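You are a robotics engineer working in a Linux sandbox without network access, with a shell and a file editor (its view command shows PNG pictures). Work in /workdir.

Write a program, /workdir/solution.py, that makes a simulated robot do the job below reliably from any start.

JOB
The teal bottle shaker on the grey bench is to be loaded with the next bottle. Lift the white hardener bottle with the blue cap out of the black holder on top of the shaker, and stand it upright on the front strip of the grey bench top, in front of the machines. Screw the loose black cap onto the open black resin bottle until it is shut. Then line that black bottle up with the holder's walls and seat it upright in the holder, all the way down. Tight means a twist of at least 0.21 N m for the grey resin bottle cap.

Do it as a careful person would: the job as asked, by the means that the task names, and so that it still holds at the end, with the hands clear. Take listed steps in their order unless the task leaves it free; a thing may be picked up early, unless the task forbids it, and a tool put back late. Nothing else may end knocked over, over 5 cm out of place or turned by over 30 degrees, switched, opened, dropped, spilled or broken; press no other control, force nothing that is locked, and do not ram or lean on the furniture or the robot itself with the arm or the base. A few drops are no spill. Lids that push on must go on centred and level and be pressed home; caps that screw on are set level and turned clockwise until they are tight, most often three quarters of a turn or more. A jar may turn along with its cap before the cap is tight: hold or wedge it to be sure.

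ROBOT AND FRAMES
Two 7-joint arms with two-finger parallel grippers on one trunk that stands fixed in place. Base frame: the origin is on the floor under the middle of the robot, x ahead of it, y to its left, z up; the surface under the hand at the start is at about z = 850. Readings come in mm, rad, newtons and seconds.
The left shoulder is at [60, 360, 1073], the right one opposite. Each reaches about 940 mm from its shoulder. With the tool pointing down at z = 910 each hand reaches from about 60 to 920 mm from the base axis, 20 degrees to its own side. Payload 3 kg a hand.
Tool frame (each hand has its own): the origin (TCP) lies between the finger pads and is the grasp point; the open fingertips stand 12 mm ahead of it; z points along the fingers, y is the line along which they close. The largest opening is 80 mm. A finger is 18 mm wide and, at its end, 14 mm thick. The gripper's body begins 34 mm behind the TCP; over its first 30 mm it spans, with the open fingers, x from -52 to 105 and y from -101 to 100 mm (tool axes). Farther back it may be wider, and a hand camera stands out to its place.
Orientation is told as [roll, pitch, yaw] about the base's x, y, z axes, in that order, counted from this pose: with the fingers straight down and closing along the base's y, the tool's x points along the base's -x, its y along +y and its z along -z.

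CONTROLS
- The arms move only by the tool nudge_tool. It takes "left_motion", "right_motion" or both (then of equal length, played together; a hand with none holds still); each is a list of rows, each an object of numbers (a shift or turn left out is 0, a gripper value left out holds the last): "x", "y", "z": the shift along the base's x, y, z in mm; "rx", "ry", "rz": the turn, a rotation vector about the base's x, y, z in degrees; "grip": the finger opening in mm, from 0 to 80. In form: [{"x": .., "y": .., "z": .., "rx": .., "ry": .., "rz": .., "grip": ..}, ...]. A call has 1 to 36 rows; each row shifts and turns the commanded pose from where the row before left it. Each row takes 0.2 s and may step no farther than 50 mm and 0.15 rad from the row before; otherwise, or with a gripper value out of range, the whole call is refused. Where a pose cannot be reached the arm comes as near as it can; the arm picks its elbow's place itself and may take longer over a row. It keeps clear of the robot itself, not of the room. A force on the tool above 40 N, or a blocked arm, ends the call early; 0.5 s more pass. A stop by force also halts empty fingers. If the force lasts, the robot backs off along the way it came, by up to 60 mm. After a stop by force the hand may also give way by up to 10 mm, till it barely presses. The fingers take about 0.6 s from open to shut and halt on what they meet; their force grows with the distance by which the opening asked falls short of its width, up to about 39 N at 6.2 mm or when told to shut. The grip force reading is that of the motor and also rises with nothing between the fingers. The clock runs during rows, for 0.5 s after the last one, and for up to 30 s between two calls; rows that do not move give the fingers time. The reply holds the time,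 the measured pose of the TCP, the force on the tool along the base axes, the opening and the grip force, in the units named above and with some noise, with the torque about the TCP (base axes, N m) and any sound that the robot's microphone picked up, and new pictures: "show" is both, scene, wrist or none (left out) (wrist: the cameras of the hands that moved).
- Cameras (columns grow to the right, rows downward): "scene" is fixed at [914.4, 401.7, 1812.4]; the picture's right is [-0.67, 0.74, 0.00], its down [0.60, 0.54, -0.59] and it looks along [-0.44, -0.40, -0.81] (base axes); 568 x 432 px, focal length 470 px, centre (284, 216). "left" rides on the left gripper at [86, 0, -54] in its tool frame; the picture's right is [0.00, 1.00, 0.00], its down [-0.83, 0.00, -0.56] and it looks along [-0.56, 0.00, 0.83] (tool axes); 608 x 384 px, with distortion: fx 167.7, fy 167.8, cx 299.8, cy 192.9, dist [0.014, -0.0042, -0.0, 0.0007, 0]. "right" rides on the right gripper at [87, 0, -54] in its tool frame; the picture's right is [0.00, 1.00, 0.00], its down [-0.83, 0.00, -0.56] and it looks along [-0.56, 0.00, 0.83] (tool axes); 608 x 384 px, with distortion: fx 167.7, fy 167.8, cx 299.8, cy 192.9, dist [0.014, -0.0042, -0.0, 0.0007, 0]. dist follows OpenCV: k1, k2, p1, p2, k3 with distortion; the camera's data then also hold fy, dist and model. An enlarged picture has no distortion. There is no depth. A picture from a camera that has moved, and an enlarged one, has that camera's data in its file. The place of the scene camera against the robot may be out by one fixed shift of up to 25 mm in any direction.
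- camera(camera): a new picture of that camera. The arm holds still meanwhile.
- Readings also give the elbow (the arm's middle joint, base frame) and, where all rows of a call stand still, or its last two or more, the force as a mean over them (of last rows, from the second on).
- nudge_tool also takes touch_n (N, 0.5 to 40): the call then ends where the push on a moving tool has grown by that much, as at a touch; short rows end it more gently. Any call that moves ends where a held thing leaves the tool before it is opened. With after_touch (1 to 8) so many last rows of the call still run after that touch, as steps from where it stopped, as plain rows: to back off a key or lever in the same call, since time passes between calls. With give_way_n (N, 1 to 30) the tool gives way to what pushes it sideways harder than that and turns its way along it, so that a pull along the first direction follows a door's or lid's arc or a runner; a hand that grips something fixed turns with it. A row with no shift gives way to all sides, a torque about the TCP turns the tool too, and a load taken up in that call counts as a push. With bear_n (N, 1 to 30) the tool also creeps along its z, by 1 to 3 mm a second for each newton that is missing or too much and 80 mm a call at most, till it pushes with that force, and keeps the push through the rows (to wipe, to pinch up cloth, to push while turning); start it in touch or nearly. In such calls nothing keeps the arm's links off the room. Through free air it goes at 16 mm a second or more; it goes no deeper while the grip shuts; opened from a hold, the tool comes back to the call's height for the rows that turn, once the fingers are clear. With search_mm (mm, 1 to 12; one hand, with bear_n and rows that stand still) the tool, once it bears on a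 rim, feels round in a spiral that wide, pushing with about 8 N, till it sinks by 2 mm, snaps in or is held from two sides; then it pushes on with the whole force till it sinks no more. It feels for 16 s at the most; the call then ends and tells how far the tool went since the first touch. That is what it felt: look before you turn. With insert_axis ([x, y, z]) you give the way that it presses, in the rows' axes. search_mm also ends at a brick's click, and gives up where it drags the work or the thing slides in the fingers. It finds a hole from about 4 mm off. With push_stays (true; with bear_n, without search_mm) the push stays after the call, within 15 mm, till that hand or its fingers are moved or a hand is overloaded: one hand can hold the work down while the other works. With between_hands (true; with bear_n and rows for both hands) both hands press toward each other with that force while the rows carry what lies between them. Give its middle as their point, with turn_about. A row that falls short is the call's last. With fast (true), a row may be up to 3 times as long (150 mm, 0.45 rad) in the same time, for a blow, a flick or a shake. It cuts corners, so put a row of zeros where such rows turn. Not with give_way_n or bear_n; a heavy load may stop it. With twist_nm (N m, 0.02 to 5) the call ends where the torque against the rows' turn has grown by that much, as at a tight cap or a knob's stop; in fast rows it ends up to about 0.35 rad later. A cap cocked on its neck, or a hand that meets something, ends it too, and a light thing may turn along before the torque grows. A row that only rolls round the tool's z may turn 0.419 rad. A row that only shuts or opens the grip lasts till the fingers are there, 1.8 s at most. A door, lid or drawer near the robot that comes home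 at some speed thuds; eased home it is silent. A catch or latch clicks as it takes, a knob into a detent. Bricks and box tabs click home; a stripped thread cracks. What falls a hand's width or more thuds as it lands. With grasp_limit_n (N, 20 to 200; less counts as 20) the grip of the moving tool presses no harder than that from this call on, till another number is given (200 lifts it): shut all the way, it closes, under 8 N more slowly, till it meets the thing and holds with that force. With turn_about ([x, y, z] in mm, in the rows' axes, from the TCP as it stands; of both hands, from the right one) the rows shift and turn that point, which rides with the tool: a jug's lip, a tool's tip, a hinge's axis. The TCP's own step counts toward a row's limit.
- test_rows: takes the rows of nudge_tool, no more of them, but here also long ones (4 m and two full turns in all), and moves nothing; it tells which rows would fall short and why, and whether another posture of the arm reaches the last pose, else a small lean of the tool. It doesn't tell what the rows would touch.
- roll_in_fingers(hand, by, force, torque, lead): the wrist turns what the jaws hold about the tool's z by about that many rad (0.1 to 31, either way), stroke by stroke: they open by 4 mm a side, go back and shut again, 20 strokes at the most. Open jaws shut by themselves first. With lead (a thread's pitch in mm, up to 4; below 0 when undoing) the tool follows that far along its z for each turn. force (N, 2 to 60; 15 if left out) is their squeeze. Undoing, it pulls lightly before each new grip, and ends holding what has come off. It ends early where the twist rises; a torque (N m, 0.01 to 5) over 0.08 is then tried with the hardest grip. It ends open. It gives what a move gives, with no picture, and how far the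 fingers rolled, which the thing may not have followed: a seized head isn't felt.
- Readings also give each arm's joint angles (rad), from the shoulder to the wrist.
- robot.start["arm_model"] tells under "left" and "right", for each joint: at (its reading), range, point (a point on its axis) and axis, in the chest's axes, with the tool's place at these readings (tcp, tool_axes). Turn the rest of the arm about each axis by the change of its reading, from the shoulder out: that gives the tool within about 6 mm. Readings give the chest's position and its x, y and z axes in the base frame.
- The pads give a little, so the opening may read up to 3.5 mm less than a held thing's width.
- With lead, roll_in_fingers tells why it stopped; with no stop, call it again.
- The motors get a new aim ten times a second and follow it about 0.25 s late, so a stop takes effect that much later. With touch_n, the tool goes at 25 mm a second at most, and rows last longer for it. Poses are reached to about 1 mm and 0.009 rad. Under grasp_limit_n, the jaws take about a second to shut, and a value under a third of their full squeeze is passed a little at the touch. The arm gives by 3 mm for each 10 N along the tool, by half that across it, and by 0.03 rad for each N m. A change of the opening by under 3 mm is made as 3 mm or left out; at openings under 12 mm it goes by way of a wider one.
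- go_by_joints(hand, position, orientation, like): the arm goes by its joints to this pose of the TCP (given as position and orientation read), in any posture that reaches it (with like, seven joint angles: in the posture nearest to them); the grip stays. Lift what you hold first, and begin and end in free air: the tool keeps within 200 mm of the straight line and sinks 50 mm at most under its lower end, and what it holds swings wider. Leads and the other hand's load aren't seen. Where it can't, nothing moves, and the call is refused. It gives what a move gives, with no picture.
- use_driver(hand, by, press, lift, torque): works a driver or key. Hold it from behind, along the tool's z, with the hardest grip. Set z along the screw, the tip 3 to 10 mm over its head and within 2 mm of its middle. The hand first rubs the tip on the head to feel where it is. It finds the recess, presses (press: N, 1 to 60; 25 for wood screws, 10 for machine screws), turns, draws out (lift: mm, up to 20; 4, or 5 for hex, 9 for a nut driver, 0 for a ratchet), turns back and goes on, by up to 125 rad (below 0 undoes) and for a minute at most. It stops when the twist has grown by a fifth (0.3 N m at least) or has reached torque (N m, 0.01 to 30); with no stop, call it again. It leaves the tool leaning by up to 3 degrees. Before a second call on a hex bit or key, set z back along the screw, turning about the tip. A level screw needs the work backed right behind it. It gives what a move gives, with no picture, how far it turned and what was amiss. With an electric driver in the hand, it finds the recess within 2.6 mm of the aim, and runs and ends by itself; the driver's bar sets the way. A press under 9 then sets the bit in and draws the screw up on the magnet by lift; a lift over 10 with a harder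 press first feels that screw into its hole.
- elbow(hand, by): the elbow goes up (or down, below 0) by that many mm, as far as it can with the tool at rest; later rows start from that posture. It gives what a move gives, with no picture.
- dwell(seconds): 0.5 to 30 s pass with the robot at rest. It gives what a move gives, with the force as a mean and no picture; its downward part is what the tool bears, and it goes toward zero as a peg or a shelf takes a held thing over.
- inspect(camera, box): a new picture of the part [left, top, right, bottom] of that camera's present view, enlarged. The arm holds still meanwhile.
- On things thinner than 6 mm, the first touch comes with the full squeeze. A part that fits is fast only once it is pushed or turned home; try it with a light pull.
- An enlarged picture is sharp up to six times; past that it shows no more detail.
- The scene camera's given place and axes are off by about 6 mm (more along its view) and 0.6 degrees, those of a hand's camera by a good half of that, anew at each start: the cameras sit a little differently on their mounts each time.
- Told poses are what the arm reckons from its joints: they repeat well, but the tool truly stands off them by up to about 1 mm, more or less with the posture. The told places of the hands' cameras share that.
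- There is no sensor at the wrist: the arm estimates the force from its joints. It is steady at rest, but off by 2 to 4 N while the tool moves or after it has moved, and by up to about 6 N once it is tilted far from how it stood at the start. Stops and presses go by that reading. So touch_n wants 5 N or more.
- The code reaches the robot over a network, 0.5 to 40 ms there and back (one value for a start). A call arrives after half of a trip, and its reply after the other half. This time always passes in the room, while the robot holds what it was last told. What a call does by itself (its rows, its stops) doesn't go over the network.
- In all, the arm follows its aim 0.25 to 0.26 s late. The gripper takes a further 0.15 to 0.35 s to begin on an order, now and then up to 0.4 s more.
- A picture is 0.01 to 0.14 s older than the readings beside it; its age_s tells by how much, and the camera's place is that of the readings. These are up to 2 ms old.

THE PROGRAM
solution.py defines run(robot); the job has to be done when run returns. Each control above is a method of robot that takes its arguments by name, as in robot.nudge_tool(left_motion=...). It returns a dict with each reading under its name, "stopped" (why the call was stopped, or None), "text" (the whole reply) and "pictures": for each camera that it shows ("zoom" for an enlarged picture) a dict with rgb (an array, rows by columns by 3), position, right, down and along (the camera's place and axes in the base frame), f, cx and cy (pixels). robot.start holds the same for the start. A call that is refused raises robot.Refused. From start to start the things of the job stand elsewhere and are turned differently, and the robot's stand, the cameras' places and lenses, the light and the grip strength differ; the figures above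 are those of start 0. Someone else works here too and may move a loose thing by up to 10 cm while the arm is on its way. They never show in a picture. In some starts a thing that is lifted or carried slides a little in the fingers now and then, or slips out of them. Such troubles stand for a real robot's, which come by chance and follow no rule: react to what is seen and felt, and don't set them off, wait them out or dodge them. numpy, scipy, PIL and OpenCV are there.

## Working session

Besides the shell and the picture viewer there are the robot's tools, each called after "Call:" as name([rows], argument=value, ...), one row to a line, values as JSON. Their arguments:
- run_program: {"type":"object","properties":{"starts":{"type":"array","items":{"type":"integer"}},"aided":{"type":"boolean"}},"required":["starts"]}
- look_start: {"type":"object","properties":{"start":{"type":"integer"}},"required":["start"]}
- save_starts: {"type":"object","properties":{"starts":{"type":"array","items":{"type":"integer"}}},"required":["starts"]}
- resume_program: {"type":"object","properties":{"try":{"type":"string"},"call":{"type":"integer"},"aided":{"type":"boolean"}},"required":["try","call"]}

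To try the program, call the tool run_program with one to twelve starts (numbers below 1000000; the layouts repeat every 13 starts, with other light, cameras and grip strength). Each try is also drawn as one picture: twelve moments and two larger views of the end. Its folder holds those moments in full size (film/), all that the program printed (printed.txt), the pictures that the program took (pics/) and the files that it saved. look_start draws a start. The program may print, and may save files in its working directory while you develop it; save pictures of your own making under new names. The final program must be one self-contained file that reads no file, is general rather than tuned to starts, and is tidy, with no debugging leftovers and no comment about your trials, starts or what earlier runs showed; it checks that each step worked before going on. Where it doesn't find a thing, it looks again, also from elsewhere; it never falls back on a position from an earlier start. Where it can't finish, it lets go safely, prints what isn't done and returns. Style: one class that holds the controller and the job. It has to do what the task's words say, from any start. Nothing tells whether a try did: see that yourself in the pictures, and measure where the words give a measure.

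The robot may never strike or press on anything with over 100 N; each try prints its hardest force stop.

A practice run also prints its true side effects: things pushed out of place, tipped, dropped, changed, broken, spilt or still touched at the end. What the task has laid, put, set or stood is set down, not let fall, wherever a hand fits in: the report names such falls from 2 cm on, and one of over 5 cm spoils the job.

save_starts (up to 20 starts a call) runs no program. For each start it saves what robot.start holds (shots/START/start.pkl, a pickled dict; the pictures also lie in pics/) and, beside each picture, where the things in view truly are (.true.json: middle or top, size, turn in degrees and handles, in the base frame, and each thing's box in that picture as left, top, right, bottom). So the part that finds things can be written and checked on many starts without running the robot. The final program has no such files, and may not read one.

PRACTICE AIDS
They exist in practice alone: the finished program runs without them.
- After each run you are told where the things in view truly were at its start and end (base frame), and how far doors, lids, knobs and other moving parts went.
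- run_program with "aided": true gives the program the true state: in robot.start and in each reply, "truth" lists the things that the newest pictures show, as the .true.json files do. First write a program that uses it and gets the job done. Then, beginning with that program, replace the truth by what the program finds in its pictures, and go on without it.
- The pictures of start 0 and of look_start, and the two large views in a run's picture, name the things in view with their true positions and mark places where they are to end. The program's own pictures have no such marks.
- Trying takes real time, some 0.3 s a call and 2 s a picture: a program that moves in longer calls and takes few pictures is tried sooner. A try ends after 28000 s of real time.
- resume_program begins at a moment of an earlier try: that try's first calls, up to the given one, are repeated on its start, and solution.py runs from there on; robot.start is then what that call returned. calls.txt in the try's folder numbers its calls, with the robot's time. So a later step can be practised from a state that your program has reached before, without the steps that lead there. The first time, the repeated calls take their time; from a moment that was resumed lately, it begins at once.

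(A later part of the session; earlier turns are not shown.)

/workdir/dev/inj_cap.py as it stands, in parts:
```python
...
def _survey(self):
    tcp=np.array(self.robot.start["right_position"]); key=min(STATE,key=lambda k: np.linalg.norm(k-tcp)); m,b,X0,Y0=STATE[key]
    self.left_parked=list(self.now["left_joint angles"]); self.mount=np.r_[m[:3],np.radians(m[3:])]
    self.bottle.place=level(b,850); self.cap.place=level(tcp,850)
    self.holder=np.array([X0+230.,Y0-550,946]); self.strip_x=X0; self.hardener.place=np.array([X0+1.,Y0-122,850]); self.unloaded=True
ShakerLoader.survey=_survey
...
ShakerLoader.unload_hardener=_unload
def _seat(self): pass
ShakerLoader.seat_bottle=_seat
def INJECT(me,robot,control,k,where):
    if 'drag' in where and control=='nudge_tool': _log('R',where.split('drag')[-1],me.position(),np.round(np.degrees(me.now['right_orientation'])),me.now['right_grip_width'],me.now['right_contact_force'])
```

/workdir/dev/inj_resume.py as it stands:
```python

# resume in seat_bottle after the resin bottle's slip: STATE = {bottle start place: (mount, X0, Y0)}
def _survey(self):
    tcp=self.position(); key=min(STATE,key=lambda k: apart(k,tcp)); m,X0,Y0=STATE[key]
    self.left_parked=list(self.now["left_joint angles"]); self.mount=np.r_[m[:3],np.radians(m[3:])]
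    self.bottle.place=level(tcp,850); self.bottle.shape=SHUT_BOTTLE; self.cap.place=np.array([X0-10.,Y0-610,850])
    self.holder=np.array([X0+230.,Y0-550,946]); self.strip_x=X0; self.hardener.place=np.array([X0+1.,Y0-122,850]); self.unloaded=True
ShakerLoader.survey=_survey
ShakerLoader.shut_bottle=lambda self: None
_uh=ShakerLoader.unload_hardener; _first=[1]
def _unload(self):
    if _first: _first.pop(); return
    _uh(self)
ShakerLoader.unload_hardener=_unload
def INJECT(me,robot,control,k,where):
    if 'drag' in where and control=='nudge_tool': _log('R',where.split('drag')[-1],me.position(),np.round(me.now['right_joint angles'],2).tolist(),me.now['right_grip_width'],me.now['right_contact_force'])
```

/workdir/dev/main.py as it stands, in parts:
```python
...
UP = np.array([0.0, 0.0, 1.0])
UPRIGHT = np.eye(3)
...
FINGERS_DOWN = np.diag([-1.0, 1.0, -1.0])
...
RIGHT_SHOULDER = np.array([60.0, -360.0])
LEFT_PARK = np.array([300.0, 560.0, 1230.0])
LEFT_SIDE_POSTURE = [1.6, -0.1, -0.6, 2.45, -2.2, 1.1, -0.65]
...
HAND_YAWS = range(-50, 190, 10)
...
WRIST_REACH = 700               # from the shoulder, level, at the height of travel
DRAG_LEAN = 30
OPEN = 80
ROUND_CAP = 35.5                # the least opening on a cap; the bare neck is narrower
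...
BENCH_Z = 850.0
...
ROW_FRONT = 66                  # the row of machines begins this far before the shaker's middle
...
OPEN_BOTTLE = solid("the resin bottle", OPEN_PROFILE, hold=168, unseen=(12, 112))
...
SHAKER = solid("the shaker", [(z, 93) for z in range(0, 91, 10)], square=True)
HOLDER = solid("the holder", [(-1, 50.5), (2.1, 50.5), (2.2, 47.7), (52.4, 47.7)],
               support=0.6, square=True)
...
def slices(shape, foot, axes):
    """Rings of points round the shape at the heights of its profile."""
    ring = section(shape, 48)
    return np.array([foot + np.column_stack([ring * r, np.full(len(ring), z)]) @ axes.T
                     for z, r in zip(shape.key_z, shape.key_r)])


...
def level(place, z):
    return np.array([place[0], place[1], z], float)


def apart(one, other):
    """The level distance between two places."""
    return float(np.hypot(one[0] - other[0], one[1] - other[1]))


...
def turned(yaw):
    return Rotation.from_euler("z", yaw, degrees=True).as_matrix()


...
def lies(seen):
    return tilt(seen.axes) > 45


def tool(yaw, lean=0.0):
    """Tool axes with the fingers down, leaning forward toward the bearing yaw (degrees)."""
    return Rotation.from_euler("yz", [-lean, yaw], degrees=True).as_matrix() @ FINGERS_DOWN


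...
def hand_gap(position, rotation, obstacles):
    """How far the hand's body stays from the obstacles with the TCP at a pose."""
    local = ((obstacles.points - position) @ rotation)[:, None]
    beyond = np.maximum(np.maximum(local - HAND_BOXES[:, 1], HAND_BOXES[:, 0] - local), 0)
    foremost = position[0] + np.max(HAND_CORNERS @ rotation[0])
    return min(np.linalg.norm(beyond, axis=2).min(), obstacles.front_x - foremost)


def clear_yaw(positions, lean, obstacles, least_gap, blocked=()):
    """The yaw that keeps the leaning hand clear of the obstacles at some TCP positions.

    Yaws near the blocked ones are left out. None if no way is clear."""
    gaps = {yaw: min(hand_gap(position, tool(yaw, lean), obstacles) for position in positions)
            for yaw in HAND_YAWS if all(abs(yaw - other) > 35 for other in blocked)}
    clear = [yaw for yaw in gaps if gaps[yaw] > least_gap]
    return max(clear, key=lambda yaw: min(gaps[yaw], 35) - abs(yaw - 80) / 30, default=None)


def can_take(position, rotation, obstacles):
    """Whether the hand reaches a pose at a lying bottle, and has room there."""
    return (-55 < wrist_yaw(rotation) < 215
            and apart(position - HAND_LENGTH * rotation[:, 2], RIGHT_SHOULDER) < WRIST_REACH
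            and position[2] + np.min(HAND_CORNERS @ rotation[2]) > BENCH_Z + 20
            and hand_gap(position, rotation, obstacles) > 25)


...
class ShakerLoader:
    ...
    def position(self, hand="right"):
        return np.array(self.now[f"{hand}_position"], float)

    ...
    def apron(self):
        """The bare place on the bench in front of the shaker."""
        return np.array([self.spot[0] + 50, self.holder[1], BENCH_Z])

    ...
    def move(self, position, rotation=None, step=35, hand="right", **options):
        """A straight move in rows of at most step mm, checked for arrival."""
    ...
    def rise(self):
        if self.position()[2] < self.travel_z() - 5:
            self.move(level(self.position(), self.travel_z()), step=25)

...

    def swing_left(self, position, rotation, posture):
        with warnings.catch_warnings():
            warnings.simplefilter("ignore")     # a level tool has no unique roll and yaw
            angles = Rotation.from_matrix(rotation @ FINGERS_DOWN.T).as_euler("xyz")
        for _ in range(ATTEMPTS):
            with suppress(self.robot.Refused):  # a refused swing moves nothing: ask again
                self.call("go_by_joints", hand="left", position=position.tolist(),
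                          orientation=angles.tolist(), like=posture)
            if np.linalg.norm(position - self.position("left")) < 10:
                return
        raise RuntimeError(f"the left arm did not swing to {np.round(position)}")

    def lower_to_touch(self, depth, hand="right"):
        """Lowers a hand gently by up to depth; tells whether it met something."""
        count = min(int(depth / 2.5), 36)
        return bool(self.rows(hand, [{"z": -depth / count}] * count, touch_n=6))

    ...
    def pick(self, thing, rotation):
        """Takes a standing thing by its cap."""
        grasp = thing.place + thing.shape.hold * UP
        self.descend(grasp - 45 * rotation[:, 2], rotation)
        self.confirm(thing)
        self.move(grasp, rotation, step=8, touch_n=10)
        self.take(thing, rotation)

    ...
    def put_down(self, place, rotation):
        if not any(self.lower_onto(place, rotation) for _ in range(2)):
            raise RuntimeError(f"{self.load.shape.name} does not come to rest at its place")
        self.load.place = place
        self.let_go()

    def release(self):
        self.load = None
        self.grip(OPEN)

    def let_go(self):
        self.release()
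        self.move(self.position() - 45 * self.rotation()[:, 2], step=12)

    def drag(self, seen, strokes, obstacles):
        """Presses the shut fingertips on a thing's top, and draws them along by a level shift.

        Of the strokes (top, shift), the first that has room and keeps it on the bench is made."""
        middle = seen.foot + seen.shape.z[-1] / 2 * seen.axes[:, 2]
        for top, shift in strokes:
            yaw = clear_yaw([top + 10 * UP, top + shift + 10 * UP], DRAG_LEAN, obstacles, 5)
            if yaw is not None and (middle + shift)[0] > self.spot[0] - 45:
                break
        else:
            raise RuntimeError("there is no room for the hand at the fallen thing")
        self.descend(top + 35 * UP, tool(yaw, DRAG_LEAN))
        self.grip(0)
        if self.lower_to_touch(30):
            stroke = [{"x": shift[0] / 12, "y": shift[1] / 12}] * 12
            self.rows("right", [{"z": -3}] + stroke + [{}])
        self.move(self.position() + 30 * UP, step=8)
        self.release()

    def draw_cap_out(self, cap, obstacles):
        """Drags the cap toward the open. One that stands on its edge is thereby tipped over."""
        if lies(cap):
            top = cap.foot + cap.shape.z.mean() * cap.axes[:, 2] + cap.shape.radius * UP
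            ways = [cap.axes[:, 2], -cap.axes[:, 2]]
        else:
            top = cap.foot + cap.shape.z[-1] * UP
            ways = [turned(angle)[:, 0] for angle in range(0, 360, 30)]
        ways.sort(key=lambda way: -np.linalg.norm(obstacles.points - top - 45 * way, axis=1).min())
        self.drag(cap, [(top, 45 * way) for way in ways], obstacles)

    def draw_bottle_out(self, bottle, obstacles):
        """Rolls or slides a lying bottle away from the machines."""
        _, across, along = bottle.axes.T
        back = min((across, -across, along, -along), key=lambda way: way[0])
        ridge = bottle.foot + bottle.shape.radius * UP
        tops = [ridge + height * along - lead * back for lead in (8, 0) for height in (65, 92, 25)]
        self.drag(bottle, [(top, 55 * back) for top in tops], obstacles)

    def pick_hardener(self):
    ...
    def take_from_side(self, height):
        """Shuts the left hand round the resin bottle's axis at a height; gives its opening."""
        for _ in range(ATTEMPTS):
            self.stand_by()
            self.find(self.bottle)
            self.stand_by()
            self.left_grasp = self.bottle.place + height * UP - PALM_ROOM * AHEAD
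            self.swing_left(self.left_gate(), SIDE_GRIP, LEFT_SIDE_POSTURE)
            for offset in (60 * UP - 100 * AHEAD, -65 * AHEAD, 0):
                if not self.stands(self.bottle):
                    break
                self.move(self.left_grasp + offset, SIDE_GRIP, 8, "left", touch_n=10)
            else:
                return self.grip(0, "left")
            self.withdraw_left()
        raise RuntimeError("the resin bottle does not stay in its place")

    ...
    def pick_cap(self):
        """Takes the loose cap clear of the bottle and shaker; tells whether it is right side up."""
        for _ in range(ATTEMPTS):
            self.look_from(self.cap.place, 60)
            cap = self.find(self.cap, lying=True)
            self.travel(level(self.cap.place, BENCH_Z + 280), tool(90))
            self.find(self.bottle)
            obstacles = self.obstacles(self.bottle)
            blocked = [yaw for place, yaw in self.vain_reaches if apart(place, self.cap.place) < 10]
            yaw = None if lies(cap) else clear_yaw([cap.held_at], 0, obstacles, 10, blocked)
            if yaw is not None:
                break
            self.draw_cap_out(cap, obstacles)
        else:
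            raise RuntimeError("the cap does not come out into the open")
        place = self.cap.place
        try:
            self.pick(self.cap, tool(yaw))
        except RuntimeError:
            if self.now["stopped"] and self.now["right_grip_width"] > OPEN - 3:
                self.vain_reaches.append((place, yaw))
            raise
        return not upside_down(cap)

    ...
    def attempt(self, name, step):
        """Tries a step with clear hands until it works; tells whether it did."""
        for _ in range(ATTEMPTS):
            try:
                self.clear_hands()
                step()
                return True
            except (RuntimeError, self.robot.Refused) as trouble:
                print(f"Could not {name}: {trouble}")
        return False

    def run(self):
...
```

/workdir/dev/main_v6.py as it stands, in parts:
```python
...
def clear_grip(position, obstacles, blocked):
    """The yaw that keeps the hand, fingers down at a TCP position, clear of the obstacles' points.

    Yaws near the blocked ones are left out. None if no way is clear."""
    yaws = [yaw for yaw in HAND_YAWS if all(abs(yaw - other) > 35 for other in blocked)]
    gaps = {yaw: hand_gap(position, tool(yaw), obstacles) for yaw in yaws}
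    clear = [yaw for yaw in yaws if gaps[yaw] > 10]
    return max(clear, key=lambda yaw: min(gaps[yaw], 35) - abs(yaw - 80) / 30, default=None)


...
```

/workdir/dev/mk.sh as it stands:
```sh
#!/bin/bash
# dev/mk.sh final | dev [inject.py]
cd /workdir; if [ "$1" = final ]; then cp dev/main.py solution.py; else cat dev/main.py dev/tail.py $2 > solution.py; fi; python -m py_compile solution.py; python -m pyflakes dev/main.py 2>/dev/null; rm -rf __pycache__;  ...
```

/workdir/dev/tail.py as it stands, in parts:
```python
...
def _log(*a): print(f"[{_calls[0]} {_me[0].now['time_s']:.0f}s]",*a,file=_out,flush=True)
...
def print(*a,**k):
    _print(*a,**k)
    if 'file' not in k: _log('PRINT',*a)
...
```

```bash
cd /workdir; python - <<'E'
import re
s=open('dev/main.py').read()
s=s.replace('''def tool(yaw, lean=0.0):
    """Tool axes with the fingers down, leaning forward toward the bearing yaw (degrees)."""
    return Rotation.from_euler("yz", [-lean, yaw], degrees=True).as_matrix() @ FINGERS_DOWN
''','''def tool(yaw, lean=0.0, roll=0.0):
    """Tool axes with the fingers down, rolled aside and leaning toward the bearing yaw (degrees)."""
    return Rotation.from_euler("xyz", [roll, -lean, yaw], degrees=True).as_matrix() @ FINGERS_DOWN
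''')
s=s.replace("DRAG_LEAN = 30\n","DRAG_SLANTS = [(30, 0), (0, 27), (0, -27), (15, 20), (15, -20)]     # (lean, roll) in degrees\n")
old=s[s.index("def clear_yaw("):s.index("def can_take(")]
new='''def clear_stance(positions, slants, obstacles, least_gap, yaws=HAND_YAWS):
    """The (yaw, lean, roll) that keeps the hand clear of the obstacles at some TCP positions.

    slants are the (lean, roll) to choose from, the likeliest first. None if no way is clear."""
    for slant in slants:
        gaps = {yaw: min(hand_gap(position, tool(yaw, *slant), obstacles) for position in positions)
                for yaw in yaws}
        clear = [yaw for yaw in gaps if gaps[yaw] > least_gap]
        if clear:
            return max(clear, key=lambda yaw: min(gaps[yaw], 35) - abs(yaw - 80) / 30), *slant
    return None


'''
s=s.replace(old,new)
s=s.replace('''            yaw = clear_yaw([top + 10 * UP, top + shift + 10 * UP], DRAG_LEAN, obstacles, 5)
            if yaw is not None and (middle + shift)[0] > self.spot[0] - 45:''','''            stance = clear_stance([top + 10 * UP, top + shift + 10 * UP], DRAG_SLANTS, obstacles, 5)
            if stance and (middle + shift)[0] > self.spot[0] - 45:''')
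s=s.replace("tool(yaw, DRAG_LEAN))","tool(*stance))")
s=s.replace('''            yaw = None if lies(cap) else clear_yaw([cap.held_at], 0, obstacles, 10, blocked)
            if yaw is not None:
                break
''','''            yaws = [yaw for yaw in HAND_YAWS if all(abs(yaw - other) > 35 for other in blocked)]
            stance = clear_stance([cap.held_at], [(0, 0)], obstacles, 10, yaws)
            if stance and not lies(cap):
                break
''')
s=s.replace('''            self.pick(self.cap, tool(yaw))
''','''            self.pick(self.cap, tool(*stance))
''').replace("self.vain_reaches.append((place, yaw))","self.vain_reaches.append((place, stance[0]))")
open('dev/main.py','w').write(s)
E
cat > dev/t10.py <<'E'
import sys; sys.path.insert(0,'dev')
from main import *
import main
from multiprocessing import Pool
def obst(holder,b):
    solids=[(SHAKER,level(holder,BENCH_Z)),(HOLDER,holder),(OPEN_BOTTLE,b)]
    return SimpleNamespace(points=np.vstack([slices(s,f,UPRIGHT) for s,f in solids]).reshape(-1,3),front_x=holder[0]-ROW_FRONT)
holder=np.array([740,-190,946.]); b=np.array([float(sys.argv[1]),float(sys.argv[2]),850.]); o=obst(holder,b)
SL=eval(sys.argv[3]) if len(sys.argv)>3 else DRAG_SLANTS
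def cell(p):
    p=np.array([*p,850.])
    if apart(p,b)<56 or (abs(p[0]-740)<113 and abs(p[1]+190)<113): return '#'
    for n in range(7):
        if clear_stance([p+16*UP],[(0,0)],o,10): return str(n) if n else '.'
        top=p+20*UP; ways=[turned(a)[:,0] for a in range(0,360,30)]
        ways.sort(key=lambda w:-np.linalg.norm(o.points-top-45*w,axis=1).min())
        for w in ways:
            if (p+45*w)[0]>465 and clear_stance([top+10*UP,top+45*w+10*UP],SL,o,5): p=p+45*w; break
        else: return 'X'
    return 'L'
ys=range(0,-401,-15); xs=range(690,449,-15)
with Pool(8) as P: r=P.map(cell,[(x,y) for x in xs for y in ys])
for i,x in enumerate(xs): print(x,' '.join(r[i*len(ys):(i+1)*len(ys)]))
E
nproc; time OMP_NUM_THREADS=1 python dev/t10.py 532 -93 '[(30,0)]'; time OMP_NUM_THREADS=1 python dev/t10.py 532 -93
```

```text
2
690 X X X X X X # # # # # # # # # # # # # # # X X X X X X
675 X X X X X X # # # # # # # # # # # # # # # X X X X X X
660 X X X X X X # # # # # # # # # # # # # # # X X X X X X
645 X X X X X X # # # # # # # # # # # # # # # X X X X X X
630 X X X X X X # # # # # # # # # # # # # # # X X X X X L
615 X X X X X X X X X X X X X X X X 1 1 1 1 1 1 1 1 1 1 1
600 X X X X X X X X X X X X X X X X 1 1 1 1 1 1 1 1 1 1 1
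585 X X X X X # # # X X X X X X X 1 1 1 1 1 . . . . . . .
570 X X X X # # # # # X X X X X X X . . . . . . . . . . .
555 1 X X # # # # # # # X X X X 1 1 . . . . . . . . . . .
540 1 X X # # # # # # # 2 2 2 1 1 1 . . . . . . . . . . .
525 1 1 X # # # # # # # 1 1 1 . . . . . . . . . . . . . .
510 1 1 1 # # # # # # # 1 1 1 . . . . . . . . . . . . . .
495 1 1 1 1 # # # # # # 1 1 1 . . . . . . . . . . . . . .
480 . 1 1 1 2 # # # 2 1 1 1 . . . . . . . . . . . . . . .
465 . . 1 2 2 2 3 2 2 2 1 . . . . . . . . . . . . . . . .
450 . . . 1 2 2 2 2 2 1 . . . . . . . . . . . . . . . . .
690 X X X X X X # # # # # # # # # # # # # # # X X X X X X
675 X X X X X X # # # # # # # # # # # # # # # X X X X X X
660 X X X X X X # # # # # # # # # # # # # # # X X X X X X
645 X X X X X X # # # # # # # # # # # # # # # X X X X X X
630 X X X X X X # # # # # # # # # # # # # # # X X X X X L
615 X X X X X X X X X X X X X X X X 1 1 1 1 1 1 1 1 1 1 1
600 X X X X X X X X X X X X X X X X 1 1 1 1 1 1 1 1 1 1 1
585 X X X X X # # # X X X X 2 2 2 1 1 1 1 1 . . . . . . .
570 X X X X # # # # # X X X 2 2 1 1 . . . . . . . . . . .
555 1 X X # # # # # # # X X 2 1 1 1 . . . . . . . . . . .
540 1 X X # # # # # # # 2 2 2 1 1 1 . . . . . . . . . . .
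525 1 1 X # # # # # # # 1 1 1 . . . . . . . . . . . . . .
510 1 1 1 # # # # # # # 1 1 1 . . . . . . . . . . . . . .
495 1 1 1 1 # # # # # # 1 1 1 . . . . . . . . . . . . . .
480 . 1 1 1 2 # # # 2 1 1 1 . . . . . . . . . . . . . . .
465 . . 1 2 2 2 3 2 2 2 1 . . . . . . . . . . . . . . . .
450 . . . 1 2 2 2 2 2 1 . . . . . . . . . . . . . . . . .
real	0m5.673s
user	0m10.700s
sys	0m0.110s

real	0m21.633s
user	0m42.388s
sys	0m0.076s
```

```bash
cd /workdir; time OMP_NUM_THREADS=1 python dev/t10.py 532 -93 '[(30,0),(0,27),(0,-27),(15,20),(15,-20),(-50,0),(-30,15),(-30,-15)]' | sed -n 5,12p; OMP_NUM_THREADS=1 python dev/t10.py 514 -119 '[(30,0),(0,27),(0,-27),(15,20),(15,-20),(-50,0),(-30,15),(-30,-15)]' | sed -n 5,14p;  OMP_NUM_THREADS=1 python dev/t10.py 514 -119 | sed -n 5,14p; grep -h "SLID grey resin bottle cap" runs/*/log.txt | awk '{print}' | cut -c1-140 | wc -l; grep -h -A6 "black cap slipped" runs/0[0-3]*/log.txt runs/04[05]*/log.txt | grep "locate black cap" | cut -c1-150 | head -60
```

```text
630 X X X X X X # # # # # # # # # # # # # # # X X X X X L
615 X X X X X X X X X X X X X X X X 1 1 1 1 1 1 1 1 1 1 1
600 X X X X X X X X X X X X X X X X 1 1 1 1 1 1 1 1 1 1 1
585 2 X X X X # # # X X X X 2 2 2 1 1 1 1 1 . . . . . . .
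570 L X X X # # # # # X X X 2 2 1 1 . . . . . . . . . . .
555 1 2 X # # # # # # # X X 2 1 1 1 . . . . . . . . . . .
540 1 2 X # # # # # # # 2 2 2 1 1 1 . . . . . . . . . . .
525 1 1 X # # # # # # # 1 1 1 . . . . . . . . . . . . . .
630 X X X X X X # # # # # # # # # # # # # # # X X X X X L
615 L L L X X X X X X X X X X X X X X X 1 1 1 1 1 1 1 1 1
600 1 1 1 2 X X X X X X X X X X X X X 1 1 1 1 1 1 1 1 1 1
585 1 1 2 X X X X X X X X X X X 2 2 1 2 1 1 . . . . . . .
570 1 1 1 2 X X X X X X X X X 2 2 1 1 . . . . . . . . . .
555 1 1 1 2 X X # # # # # X X 2 1 1 1 1 . . . . . . . . .
540 1 1 1 2 X # # # # # # # 2 2 2 1 1 1 . . . . . . . . .
525 1 1 2 2 X # # # # # # # 1 1 1 . . . . . . . . . . . .
510 1 1 1 2 X # # # # # # # 1 1 1 . . . . . . . . . . . .
495 . 1 1 1 1 # # # # # # # 1 1 1 . . . . . . . . . . . .
630 X X X X X X # # # # # # # # # # # # # # # X X X X X L
615 L L L X X X X X X X X X X X X X X X 1 1 1 1 1 1 1 1 1
600 1 1 1 2 X X X X X X X X X X X X X 1 1 1 1 1 1 1 1 1 1
585 1 1 2 X X X X X X X X X X X 2 2 1 2 1 1 . . . . . . .
570 1 1 1 X X X X X X X X X X 2 2 1 1 . . . . . . . . . .
555 1 1 X X X X # # # # # X X 2 1 1 1 1 . . . . . . . . .
540 1 1 X X X # # # # # # # 2 2 2 1 1 1 . . . . . . . . .
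525 1 1 2 X X # # # # # # # 1 1 1 . . . . . . . . . . . .
510 1 1 1 2 X # # # # # # # 1 1 1 . . . . . . . . . . . .
495 . 1 1 1 1 # # # # # # # 1 1 1 . . . . . . . . . . . .
48
[84 95s] fit19 shut_bottle>pick_cap>find>locate black cap [ 673.1 -270.2  849.4] d0 [ 1.4  0.8 -0.6] tilt 0.3 sup 1.00 err [-0.  -0.2 -0.6] ttilt 180
[93 107s] fit21 shut_bottle>pick_cap>pick>confirm>locate black cap [ 672.5 -271.2  851.1] d0 [-0.5 -1.   1.1] tilt 0.2 sup 1.00 err [-0.4 -1.2  1.1] t
[103 123s] fit22 shut_bottle>pick_cap>find>locate black cap [ 688.7 -254.9  849.6] d0 [ 1.4  0.8 -0.4] tilt 0.6 sup 1.00 err [-0.3 -0.  -0.4] ttilt 18
[112 130s] fit24 shut_bottle>pick_cap>find>locate black cap [ 688.3 -255.1  850.2] d0 [ 1.6 -0.1  0.2] tilt 0.9 sup 1.00 err [-0.8 -0.3  0.2] ttilt 18
[23 123s] fit4 shut_bottle>pick_cap>find>locate black cap [ 644.9 -271.2  850. ] d0 [0.7 1.1 0. ] tilt 1.3 sup 0.86 err [-0.1  0.4  0. ] ttilt 180
[32 134s] fit6 shut_bottle>pick_cap>pick>confirm>locate black cap [ 645.  -272.5  851.4] d0 [ 0.1 -0.9  1.4] tilt 0.2 sup 1.00 err [ 0.  -0.5  1.4] tt
[84 98s] fit19 shut_bottle>pick_cap>find>locate black cap [ 499.5 -249.8  850.1] d0 [1.6 0.7 0.1] tilt 0.8 sup 1.00 err [0.3 0.  0.1] ttilt 0
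[91 104s] fit21 shut_bottle>pick_cap>pick>confirm>locate black cap [ 499.  -250.6  850.6] d0 [-0.4 -0.6  0.6] tilt 0.0 sup 1.00 err [-0.  -0.7  0.6] t
[85 99s] fit19 shut_bottle>pick_cap>find>locate black cap [ 498.3 -248.6  850.3] d0 [0.8 1.5 0.3] tilt 0.7 sup 1.00 err [-0.8  0.2  0.3] ttilt 0
[92 105s] fit21 shut_bottle>pick_cap>pick>confirm>locate black cap [ 498.4 -248.9  850.7] d0 [ 0.1 -0.1  0.7] tilt 0.0 sup 0.99 err [-0.6  0.1  0.7] t
[85 100s] fit19 shut_bottle>pick_cap>find>locate black cap [ 555.7 -145.3  850.7] d0 [-0.7  0.7  0.7] tilt 0.4 sup 0.80 err [-0.4 -0.3  0.7] ttilt 0
[94 108s] fit21 shut_bottle>pick_cap>find>locate black cap [ 555.5 -145.3  850.7] d0 [-1.1  1.   0.7] tilt 0.4 sup 0.89 err [-0.6 -0.3  0.7] ttilt 0
[88 102s] fit19 shut_bottle>pick_cap>find>locate black cap [ 579.2 -464.1  849.7] d0 [ 0.4  1.3 -0.3] tilt 0.5 sup 0.84 err [ 0.1  0.7 -0.3] ttilt 0
[95 110s] fit21 shut_bottle>pick_cap>pick>confirm>locate black cap [ 578.9 -465.8  851.5] d0 [-0.2 -1.5  1.5] tilt 0.4 sup 0.97 err [-0.2 -0.9  1.5] t
[101 118s] fit22 shut_bottle>pick_cap>find>locate black cap [ 579.3 -464.4  851.2] d0 [-0.8  0.9  1.2] tilt 0.5 sup 0.80 err [0.1 0.7 1.2] ttilt 0
[84 100s] fit19 shut_bottle>pick_cap>find>locate black cap [ 693.2 -291.8  849.3] d0 [ 2.   0.2 -0.7] tilt 0.2 sup 1.00 err [ 1.1 -0.8 -0.7] ttilt 0
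[93 112s] fit21 shut_bottle>pick_cap>pick>confirm>locate black cap [ 692.4 -291.8  850.6] d0 [-0.7 -0.1  0.6] tilt 0.2 sup 1.00 err [ 0.5 -0.8  0.6] t
[103 124s] fit21 shut_bottle>pick_cap>find>locate black cap [ 500.8 -249.8  850.5] d0 [1.9 0.5 0.5] tilt 0.4 sup 1.00 err [0.7 0.1 0.5] ttilt 0
[110 130s] fit23 shut_bottle>pick_cap>pick>confirm>locate black cap [ 500.3 -250.2  850.2] d0 [-0.4 -0.2  0.2] tilt 0.0 sup 0.99 err [ 0.3 -0.2  0.2] 
[88 104s] fit19 shut_bottle>pick_cap>find>locate black cap [ 715.5 -352.6  850.3] d0 [-2.7 -2.3  0.3] tilt 1.3 sup 0.31 err [ 119.6 -257.3    0.3] tti
[89 104s] fit20 shut_bottle>pick_cap>find>locate black cap [620.1  -6.9 849.5] d0 [-1.1  0.4 -0.5] tilt 1.1 sup 0.27 err [24.4 88.2 -0.5] ttilt 0
[90 104s] fit21 shut_bottle>pick_cap>find>locate black cap [ 499.2 -111.6  850. ] d0 [ 2.  -1.3  0. ] tilt 0.7 sup 0.19 err [-97.  -16.5   0. ] ttilt 
[94 109s] fit22 shut_bottle>pick_cap>find>locate black cap [595.3 -96.1 850.3] d0 [2.1 1.2 0.3] tilt 0.3 sup 1.00 err [-0.8 -1.   0.3] ttilt 0
[84 98s] fit19 shut_bottle>pick_cap>find>locate black cap [ 621.7 -164.3  850.1] d0 [-3.9 -0.4  0.1] tilt 0.9 sup 0.22 err [ 21.9 135.5 -20.9] ttilt 0
[88 102s] fit20 shut_bottle>pick_cap>find>locate black cap [ 817.7 -404.   850.2] d0 [-3.9 -2.1  0.2] tilt 1.0 sup 0.31 err [ 217.7 -103.8  -20.8] tti
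[89 102s] fit21 shut_bottle>pick_cap>find>locate black cap [723.9 -45.6 849.6] d0 [-0.7  0.3 -0.4] tilt 0.9 sup 0.27 err [124.1 254.5 -21.4] ttilt 0
[90 102s] fit22 shut_bottle>pick_cap>find>locate black cap [ 781.  -166.5  849.7] d0 [-0.6  1.4 -0.3] tilt 0.2 sup 0.32 err [181.  133.6 -21.3] ttilt 
[94 107s] fit23 shut_bottle>pick_cap>find>locate black cap [ 618.  -170.5  850. ] d0 [ 1.4 -0.6 -0. ] tilt 0.1 sup 0.29 err [ 18.  129.5 -21. ] ttilt 
[95 107s] fit24 shut_bottle>pick_cap>find>locate black cap [ 803.2 -388.3  849.9] d0 [ 0.6 -1.4 -0.1] tilt 0.3 sup 0.17 err [203.1 -88.4 -21.1] ttilt 
[85 99s] fit19 shut_bottle>pick_cap>find>locate black cap [ 551.5 -161.8  850.2] d0 [1.4 0.9 0.2] tilt 0.4 sup 0.98 err [-0.5  0.   0.2] ttilt 180
[92 105s] fit21 shut_bottle>pick_cap>pick>confirm>locate black cap [ 551.7 -161.6  851.1] d0 [0.2 0.3 1.1] tilt 0.3 sup 1.00 err [-0.3  0.5  1.1] ttil
[86 104s] fit19 shut_bottle>pick_cap>find>locate black cap [ 522.4 -177.2  849.7] d0 [-3.4  4.  -0.3] tilt 0.7 sup 0.22 err [ 0.6  6.7 -0.3] ttilt 90
[87 104s] fit20 shut_bottle>pick_cap>find>locate black cap [ 574.8 -101.3  850.3] d0 [-0.   3.9  0.3] tilt 0.6 sup 0.21 err [52.9 82.6  0.3] ttilt 90
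[91 108s] fit21 shut_bottle>pick_cap>find>locate black cap [ 765.9 -353.6  850.3] d0 [-4.9 -1.4  0.3] tilt 1.3 sup 0.30 err [ 243.9 -169.2    0.3] tti
[92 108s] fit22 shut_bottle>pick_cap>find>locate black cap [ 727.7 -116.1  849.9] d0 [-4.1  0.1 -0.1] tilt 0.3 sup 0.36 err [205.6  67.9  -0.1] ttilt 
[93 108s] fit23 shut_bottle>pick_cap>find>locate black cap [ 531.2 -186.9  849.8] d0 [ 1.4 -1.7 -0.2] tilt 1.7 sup 0.20 err [ 9.5 -3.3 -0.2] ttilt 90
[97 113s] fit24 shut_bottle>pick_cap>find>locate black cap [ 520.6 -178.1  849.6] d0 [-1.2  1.1 -0.4] tilt 0.6 sup 0.46 err [-1.6  5.9 -0.4] ttilt 90
[86 102s] fit19 shut_bottle>pick_cap>find>locate black cap [ 524.7 -234.1  849.2] d0 [ 2.   0.8 -0.8] tilt 1.0 sup 0.67 err [ 1.   2.8 -0.8] ttilt 180
[87 102s] fit20 shut_bottle>pick_cap>find>locate black cap [ 550.4 -179.1  850.1] d0 [ 3.7 -0.2  0.1] tilt 0.1 sup 0.15 err [26.4 58.   0.1] ttilt 180
[91 105s] fit21 shut_bottle>pick_cap>find>locate black cap [ 524.7 -234.7  851. ] d0 [1.  1.2 1. ] tilt 0.4 sup 1.00 err [0.7 2.2 1. ] ttilt 180
[100 117s] fit23 shut_bottle>pick_cap>pick>confirm>locate black cap [ 524.4 -236.   850.2] d0 [-0.2 -1.2  0.2] tilt 1.3 sup 0.95 err [0.5 1.4 0.2] tti
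[86 105s] fit19 shut_bottle>pick_cap>find>locate black cap [ 452.4 -179.8  850. ] d0 [ 0.4  1.  -0. ] tilt 0.3 sup 0.99 err [-0.7 -0.7 -0. ] ttilt 0
[95 115s] fit21 shut_bottle>pick_cap>pick>confirm>locate black cap [ 453.3 -178.3  849.9] d0 [ 0.9  1.4 -0.1] tilt 0.2 sup 0.85 err [ 0.3  0.8 -0.1] t
[86 101s] fit19 shut_bottle>pick_cap>find>locate black cap [ 546.  -300.7  850.8] d0 [0.6 1.7 0.8] tilt 0.9 sup 0.95 err [-0.2 -0.8  0.7] ttilt 0
[93 107s] fit21 shut_bottle>pick_cap>pick>confirm>locate black cap [ 546.  -299.7  850.5] d0 [0.2 1.1 0.5] tilt 0.4 sup 0.95 err [-0.1  0.3  0.5] ttil
[86 104s] fit19 shut_bottle>pick_cap>find>locate black cap [ 539.9 -221.1  850.4] d0 [1.7 0.7 0.4] tilt 0.4 sup 0.85 err [-1.1  0.8  0.4] ttilt 180
[95 114s] fit21 shut_bottle>pick_cap>pick>confirm>locate black cap [ 540.1 -221.   850.7] d0 [0.2 0.2 0.7] tilt 0.2 sup 1.00 err [-0.8  1.   0.7] ttil
[86 102s] fit19 shut_bottle>pick_cap>find>locate black cap [ 594.3 -223.2  849.9] d0 [ 0.9  1.1 -0.1] tilt 0.7 sup 0.85 err [ 0.3 -0.4 -0.1] ttilt 180
[93 108s] fit21 shut_bottle>pick_cap>pick>confirm>locate black cap [ 593.9 -223.9  851.3] d0 [-0.4 -0.6  1.3] tilt 0.2 sup 1.00 err [-0.1 -0.9  1.3] t
[86 106s] fit19 shut_bottle>pick_cap>find>locate black cap [ 567.5 -249.2  849.9] d0 [ 1.5  0.9 -0.1] tilt 1.0 sup 0.86 err [ 0.5  0.5 -0.1] ttilt 180
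[93 113s] fit21 shut_bottle>pick_cap>pick>confirm>locate black cap [ 567.7 -248.2  848.5] d0 [ 0.1  1.3 -1.5] tilt 1.2 sup 0.82 err [ 0.9  2.  -1.5] t
[86 102s] fit19 shut_bottle>pick_cap>find>locate black cap [ 508.3 -232.9  850.6] d0 [ 2.5 -0.1  0.6] tilt 0.4 sup 0.99 err [-0.7 -0.   0.6] ttilt 180
[93 108s] fit21 shut_bottle>pick_cap>pick>confirm>locate black cap [ 508.6 -233.1  850.7] d0 [ 0.3 -0.1  0.7] tilt 0.2 sup 1.00 err [-0.4 -0.1  0.7] t
[86 102s] fit19 shut_bottle>pick_cap>find>locate black cap [ 547.2 -292.4  850.3] d0 [1.6 1.2 0.3] tilt 1.1 sup 0.81 err [0.3 1.3 0.3] ttilt 180
[93 108s] fit21 shut_bottle>pick_cap>pick>confirm>locate black cap [ 548.  -292.3  848.3] d0 [ 0.7  0.4 -1.7] tilt 1.1 sup 0.80 err [ 1.2  1.9 -1.7] t
[103 127s] fit21 shut_bottle>pick_cap>find>locate black cap [ 513.7 -185.8  849.7] d0 [ 1.3  1.  -0.3] tilt 0.5 sup 0.98 err [-0.4  0.3 -0.3] ttilt 0
[112 138s] fit23 shut_bottle>pick_cap>pick>confirm>locate black cap [ 514.1 -185.4  849.8] d0 [ 0.5  0.2 -0.2] tilt 0.1 sup 1.00 err [ 0.1  0.6 -0.2] 
[86 102s] fit19 shut_bottle>pick_cap>find>locate black cap [ 583.3 -201.8  849.4] d0 [-2.9  4.  -0.6] tilt 0.2 sup 0.21 err [0.2 6.2 1.4] ttilt 90
[87 102s] fit20 shut_bottle>pick_cap>find>locate black cap [ 640.4 -118.6  850.2] d0 [0.2 4.2 0.2] tilt 0.4 sup 0.23 err [57.5 89.4  2.2] ttilt 90
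[91 106s] fit21 shut_bottle>pick_cap>find>locate black cap [ 816.4 -351.6  850.4] d0 [-3.8 -1.8  0.4] tilt 1.5 sup 0.31 err [ 233.4 -143.2    2.4] tti
real	0m30.417s
user	0m59.984s
sys	0m0.091s
```

```bash
cd /workdir; OMP_NUM_THREADS=1 python dev/t10.py 485 -240 | sed -n 5,14p; echo;  OMP_NUM_THREADS=1 python dev/t10.py 485 -40 | sed -n 5,14p; echo; OMP_NUM_THREADS=1 python dev/t10.py 485 -240 '[(30,0),(0,27),(0,-27),(-50,0)]' | sed -n 5,14p; echo;  OMP_NUM_THREADS=1 python dev/t10.py 485 -40 '[(30,0),(0,27),(0,-27),(-50,0)]' | sed -n 5,14p
```

```text
630 X X X X X X # # # # # # # # # # # # # # # X X X X X L
615 1 1 1 1 1 1 1 X X X X X X X X X X X X X X X X 1 1 1 1
600 1 1 1 1 1 1 1 1 1 X X X X X X X X X X X X X 1 1 1 1 1
585 . . . . . . . 1 1 1 1 2 2 X X X X X X X 2 1 1 1 1 . .
570 . . . . . . . . 1 1 1 2 X X X X X X X 2 2 1 1 1 . . .
555 . . . . . . . . . 1 1 X X X X X X X X X 1 1 1 . . . .
540 . . . . . . . . 1 1 X X X X X X # X X X 2 1 . . . . .
525 . . . . . . . . 1 1 X X X X # # # # # X 1 1 . . . . .
510 . . . . . . . . 1 1 X X X # # # # # # # 1 1 1 . . . .
495 . . . . . . . 1 1 1 2 X X # # # # # # # 1 1 1 . . . .

630 X X X X X X # # # # # # # # # # # # # # # X X X X X L
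615 X X X X X X X X X X X X 1 1 1 1 1 1 1 1 1 1 1 1 1 1 1
600 X X X X X X X X X 1 X X 1 1 1 1 1 1 1 1 1 1 1 1 1 1 1
585 X X X X X X 3 2 2 2 1 2 1 1 1 1 1 1 1 1 . . . . . . .
570 X X X X X X X 1 1 1 . . . . . . . . . . . . . . . . .
555 X X X X X X X 2 1 1 1 . . . . . . . . . . . . . . . .
540 X X # # X X X 2 2 1 1 1 . . . . . . . . . . . . . . .
525 X # # # # # 1 1 1 . . . . . . . . . . . . . . . . . .
510 # # # # # # # 1 1 . . . . . . . . . . . . . . . . . .
495 # # # # # # # 1 1 1 . . . . . . . . . . . . . . . . .

630 X X X X X X # # # # # # # # # # # # # # # X X X X X L
615 1 1 1 1 1 1 1 1 X X X X X X X X X X X X X X X 1 1 1 1
600 1 1 1 1 1 1 1 1 1 1 X X X X X X X X X X X X 1 1 1 1 1
585 . . . . . . . 1 1 1 1 2 2 X X X X X X X 2 1 1 1 1 . .
570 . . . . . . . . 1 1 1 2 X X X X X X X 2 2 1 1 1 . . .
555 . . . . . . . . . 1 1 X X X X X X X X X X 1 1 . . . .
540 . . . . . . . . 1 1 1 2 X X X X # X X X 2 1 . . . . .
525 . . . . . . . . 1 1 1 2 X X # # # # # X 1 1 . . . . .
510 . . . . . . . . 1 1 1 2 X # # # # # # # 1 1 1 . . . .
495 . . . . . . . 1 1 1 2 2 X # # # # # # # 1 1 1 . . . .

630 X X X X X X # # # # # # # # # # # # # # # X X X X X L
615 X X X X X X X X X X X X 1 1 1 1 1 1 1 1 1 1 1 1 1 1 1
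600 X X X X X X X X X X X X 1 1 1 1 1 1 1 1 1 1 1 1 1 1 1
585 X X X X X X 3 2 2 2 1 2 1 1 1 1 1 1 1 1 . . . . . . .
570 X X X X X X X 1 1 1 . . . . . . . . . . . . . . . . .
555 X X X X X X X 2 1 1 1 . . . . . . . . . . . . . . . .
540 X X # # X X X 2 2 1 1 1 . . . . . . . . . . . . . . .
525 X # # # # # 1 1 1 . . . . . . . . . . . . . . . . . .
510 # # # # # # # 1 1 . . . . . . . . . . . . . . . . . .
495 # # # # # # # 1 1 1 . . . . . . . . . . . . . . . . .
```

```bash
cd /workdir; python - <<'E'
s=open('dev/main.py').read()
def rep(a,b,n=1):
    global s
    assert s.count(a)==n,(a,s.count(a)); s=s.replace(a,b)
rep('''    """Tool axes with the fingers down, rolled aside and leaning toward the bearing yaw (degrees)."""''','''    """Tool axes with the fingers down, rolled aside, leaning toward the bearing yaw (degrees)."""''')
rep('''        Of the strokes (top, shift), the first that has room and keeps it on the bench is made."""''',
'''        Of the strokes (top, shift), the first that has room and keeps it on the bench is made.
        Tells whether there was one."""''')
rep('''            raise RuntimeError("there is no room for the hand at the fallen thing")
''','''            return False
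''')
rep('''        self.move(self.position() + 30 * UP, step=8)
        self.release()
''','''        self.move(self.position() + 30 * UP, step=8)
        self.release()
        return True
''')
rep('''        self.drag(cap, [(top, 45 * way) for way in ways], obstacles)
''','''        if not self.drag(cap, [(top, 45 * way) for way in ways], obstacles):
            self.stand_bottle_aside()

    def stand_bottle_aside(self):
        """Moves the open bottle, just over the bench, to where it leaves most room at the cap."""
        places = [self.apron() + [-75, shift, 0] for shift in (-50, 150)]
        place = max(places, key=lambda place: apart(place, self.cap.place))
        if apart(place, self.bottle.place) < 15:
            raise RuntimeError("there is no room for the hand at the cap")
        self.pick(self.bottle, tool(90))
        self.move(place + (OPEN_BOTTLE.hold + 20) * UP, step=12)
        if not self.lower_to_touch(35):
            raise RuntimeError("the resin bottle does not come to rest on the bench")
        self.bottle.place = place
        self.let_go()
''')
rep('''        self.drag(bottle, [(top, 55 * back) for top in tops], obstacles)
''','''        if not self.drag(bottle, [(top, 55 * back) for top in tops], obstacles):
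            raise RuntimeError(f"there is no room for the hand at {bottle.shape.name}")
''')
rep('''    def swing_left(self, position, rotation, posture):
''','''    def swing(self, hand, position, rotation, posture):
        """Takes a hand to a pose by the arm's joints, into the posture nearest to the given one."""
''')
rep('''hand="left", position=position.tolist(),''','''hand=hand, position=position.tolist(),''')
rep('''position - self.position("left")) < 10:''','''position - self.position(hand)) < 10:''')
rep('''f"the left arm did not swing''','''f"the {hand} arm did not swing''')
rep('self.swing_left(','self.swing("left", ',2)
rep('''LEFT_PARK = np''','''RIGHT_PARK = np.array([500.0, -310.0, 1230.0])
RIGHT_POSTURE = [0.0, -0.35, 0.1, 2.0, 0.0, 1.5, 0.1]
LEFT_PARK = np''')
rep('''            self.let_go()
            self.rise()

    # ---- the job
''','''            self.let_go()
            self.rise()
        if abs(self.now["right_joint angles"][2]) > 1:      # a level grip leaves the arm twisted
            with suppress(RuntimeError):
                self.swing("right", RIGHT_PARK, FINGERS_DOWN, RIGHT_POSTURE)

    # ---- the job
''')
open('dev/main.py','w').write(s)
E
sed -i 's/self.strip_x=X0/self.spot=np.array([X0+1.,Y0-123,850])/' dev/inj_resume.py dev/inj_cap.py
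grep -n mount runs/045_start541/log.txt; sed -n 95,100p runs/045_start541/calls.txt | cut -c1-150; for r in 021_start329 020_start330 020_start334 022_start339 022_start345; do echo $r; grep -E "SLID.*cap|slipped|mount" runs/$r/log.txt | cut -c1-170; done; grep -l "locate black cap \[595.3 -96.1" runs/*/log.txt;  grep -l "locate black cap \[ 555.7 -145.3" runs/*/log.txt
```

```text
11:[32 27s] mount [-1.6 -1.1 -9.2] [0.05, -0.08, 0.17] worst 0.19 [4, 4]
95 132.3 s nudge_tool
96 134.4 s nudge_tool
97 135.8 s nudge_tool
98 137.9 s nudge_tool
99 139.9 s dwell
100 141.6 s nudge_tool
021_start329
[32 28s] mount [ 0.1  1.6 -1.1] [0.1, 0.34, 0.16] worst 0.26 [4, 4]
[79 95s] SLID grey resin bottle cap [ -38.8   56.2 -184.7    0. ] was [-0.4  0.1 -6.   0. ] tcp [ 560.8 -240.2 1054.7]
[79 95s] PRINT Could not screw the cap onto the resin bottle: the black cap slipped out of the fingers
020_start330
[32 28s] mount [ 2.7 -0.2 -5.5] [-0.02, 0.12, -0.12] worst 0.36 [4, 4]
[79 93s] SLID grey resin bottle cap [  29.2 -166.6 -325.5    0. ] was [-1.2 -2.1 -7.2  0. ] tcp [ 549.8 -298.4 1185.5]
[79 93s] PRINT Could not screw the cap onto the resin bottle: the black cap slipped out of the fingers
020_start334
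[32 28s] mount [ 2.4 -0.4  4.3] [0.26, 0.13, -0.1] worst 0.22 [4, 4]
[79 94s] SLID grey resin bottle cap [  85.8  147.3 -325.8    0. ] was [ 0.2  1.4 -7.1  0. ] tcp [ 510.2 -242.3 1185.8]
[79 94s] PRINT Could not screw the cap onto the resin bottle: the black cap slipped out of the fingers
022_start339
[32 27s] mount [-2.9 -0.9  3.5] [0.05, -0.39, 0.04] worst 0.24 [4, 4]
[79 93s] SLID grey resin bottle cap [ -34.2   42.8 -184.5    0. ] was [ 0.1 -0.1 -6.2  0. ] tcp [ 617.2 -250.8 1054.5]
[79 93s] PRINT Could not screw the cap onto the resin bottle: the black cap slipped out of the fingers
022_start345
[32 28s] mount [1.4 1.4 5.9] [-0.05, 0.08, 0.19] worst 0.18 [4, 4]
[78 90s] SLID grey resin bottle cap [  84.8   -7.  -168.7    0. ] was [ 0.  -0.5 -6.   0. ] tcp [ 499.2 -249.  1038.7]
[78 90s] PRINT Could not screw the cap onto the resin bottle: the black cap slipped out of the fingers
runs/020_start334/log.txt
runs/020_start329/log.txt
```

```bash
cd /workdir; python - <<'E'
s=open('dev/inj_cap.py').read()
s=s.replace("STATE={","STATE={(546,-202,1078):([-1.6,-1.1,-9.2,0.05,-0.08,0.17],(532,-93),510,360),\n")
s=s.replace("def _seat(self): pass\nShakerLoader.seat_bottle=_seat\n","")
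s=s.replace("if 'drag' in where and control=='nudge_tool': _log('R',where.split('drag')[-1]","if ('drag' in where or 'aside' in where) and control=='nudge_tool': _log('R',where[-25:]")
open('dev/inj_cap.py','w').write(s)
E
dev/mk.sh dev dev/inj_cap.py
```

```text
1209 solution.py
```

Call:
resume_program(try="045_start541", call=97, aided=true)

```text
start 541: the program ran to its end; ended at 352 s after 257 calls; force stops 0; side effects: grey resin/cap on the floor; picture: runs/046_start541/film.png
truly, at the start (base frame, mm): hardener bottle middle [740.0, -190.0, 1020.0], turned 90.0 degrees; resin bench front edge top [510.0, 360.0, 850.0], turned -90.0 degrees; grey resin bottle middle [532.0, -93.0, 934.0], turned 99.0 degrees; ultrasonic cleaner lid middle [754.0, 130.0, 1005.0], turned to -0.0 degrees (shut 0.0, open 95.0); hardener bottle cap middle [740.0, -190.0, 1087.0], turned 90.0 degrees; ultrasonic cleaner power switch middle [673.0, 200.0, 902.0], turned to -7.0 degrees (shut -7.0, open 7.0); ultrasonic cleaner clean button middle [674.0, 155.0, 898.0], slid to -0.0 (shut 0.0, open 3.0); stirring stick middle [646.0, -460.0, 920.0], turned 90.0 degrees; curing chamber door middle [662.0, 466.0, 1044.0], turned to 0.0 degrees (shut 0.0, open 110.0); grey resin bottle cap middle [500.0, -250.0, 860.0], turned 90.0 degrees; sooty hot end middle [520.0, 150.0, 873.0], turned -90.0 degrees; sooty hot end middle [520.0, 80.0, 873.0], turned -90.0 degrees; mixing cup middle [520.0, -530.0, 893.0], turned -110.0 degrees; stirrer pot middle [630.0, -460.0, 890.0], turned 90.0 degrees; bottle shaker holder middle [740.0, -190.0, 960.0], slid to -0.0 (shut -8.0, open 8.0); bottle shaker plug middle [690.0, -345.0, 882.0], turned 90.0 degrees
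truly, at the end (base frame, mm): hardener bottle middle [510.0, 237.0, 924.0], turned 129.0 degrees; resin bench front edge top [510.0, 360.0, 850.0], turned -90.0 degrees; grey resin bottle middle [532.0, -93.0, 934.0], turned 99.0 degrees; bottle shaker mix button middle [645.0, -175.0, 898.0], slid to -0.0 (shut 0.0, open 3.0); bottle shaker holder middle [740.0, -190.0, 960.0], slid to 0.1 (shut -8.0, open 8.0); bottle shaker power switch middle [645.0, -135.0, 902.0], turned to -7.0 degrees (shut -7.0, open 7.0); curing chamber door middle [662.0, 466.0, 1044.0], turned to 0.0 degrees (shut 0.0, open 110.0); washed resin rabbit middle [514.0, 510.0, 882.0], turned -90.0 degrees; bottle shaker plug middle [690.0, -345.0, 882.0], turned 90.0 degrees; bottle shaker middle [740.0, -190.0, 892.0], turned -90.0 degrees; stirring stick middle [646.0, -460.0, 920.0], turned 90.0 degrees; washed resin castle middle [510.0, 410.0, 882.0], turned -90.0 degrees
truly, parts that move: ultrasonic cleaner lid turns from 0 (shut) to 95 (open) degrees: -0 at the start, -0 to -0 on the way, -0 at the end; ultrasonic cleaner power switch turns from -7 (shut) to 7 (open) degrees: -7 at the start, -7 to -7 on the way, -7 at the end; ultrasonic cleaner clean button slides from 0 (shut) to 3 (open) mm: -0 at the start, -0 to -0 on the way, -0 at the end; curing chamber door turns from 0 (shut) to 110 (open) degrees: 0 at the start, 0 to 0 on the way, 0 at the end; bottle shaker holder slides from -8 (shut) to 8 (open) mm: -0 at the start, -0 to 0.1 on the way, 0.1 at the end; bottle shaker mix button slides from 0 (shut) to 3 (open) mm: -0 at the start, -0 to -0 on the way, -0 at the end; bottle shaker power switch turns from -7 (shut) to 7 (open) degrees: -7 at the start, -7 to -7 on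 the way, -7 at the end; vacuum pot power switch turns from -7 (shut) to 7 (open) degrees: -7 at the start, -7 to -7 on the way, -7 at the end
Could not screw the cap onto the resin bottle: the black cap slipped out of the fingers
Could not screw the cap onto the resin bottle: the black cap is not to be found
Could not screw the cap onto the resin bottle: the black cap is not to be found
Could not screw the cap onto the resin bottle: the black cap is not to be found
Could not screw the cap onto the resin bottle: the black cap is not to be found
Could not screw the cap onto the resin bottle: the black cap is not to be found
Could not screw the cap onto the resin bottle: the black cap is not to be found
Could not screw the cap onto the resin bottle: the black cap is not to be found
Not done: screw the cap onto the resin bottle; seat the resin bottle in the holder; see that the hardener still stands on the strip
```

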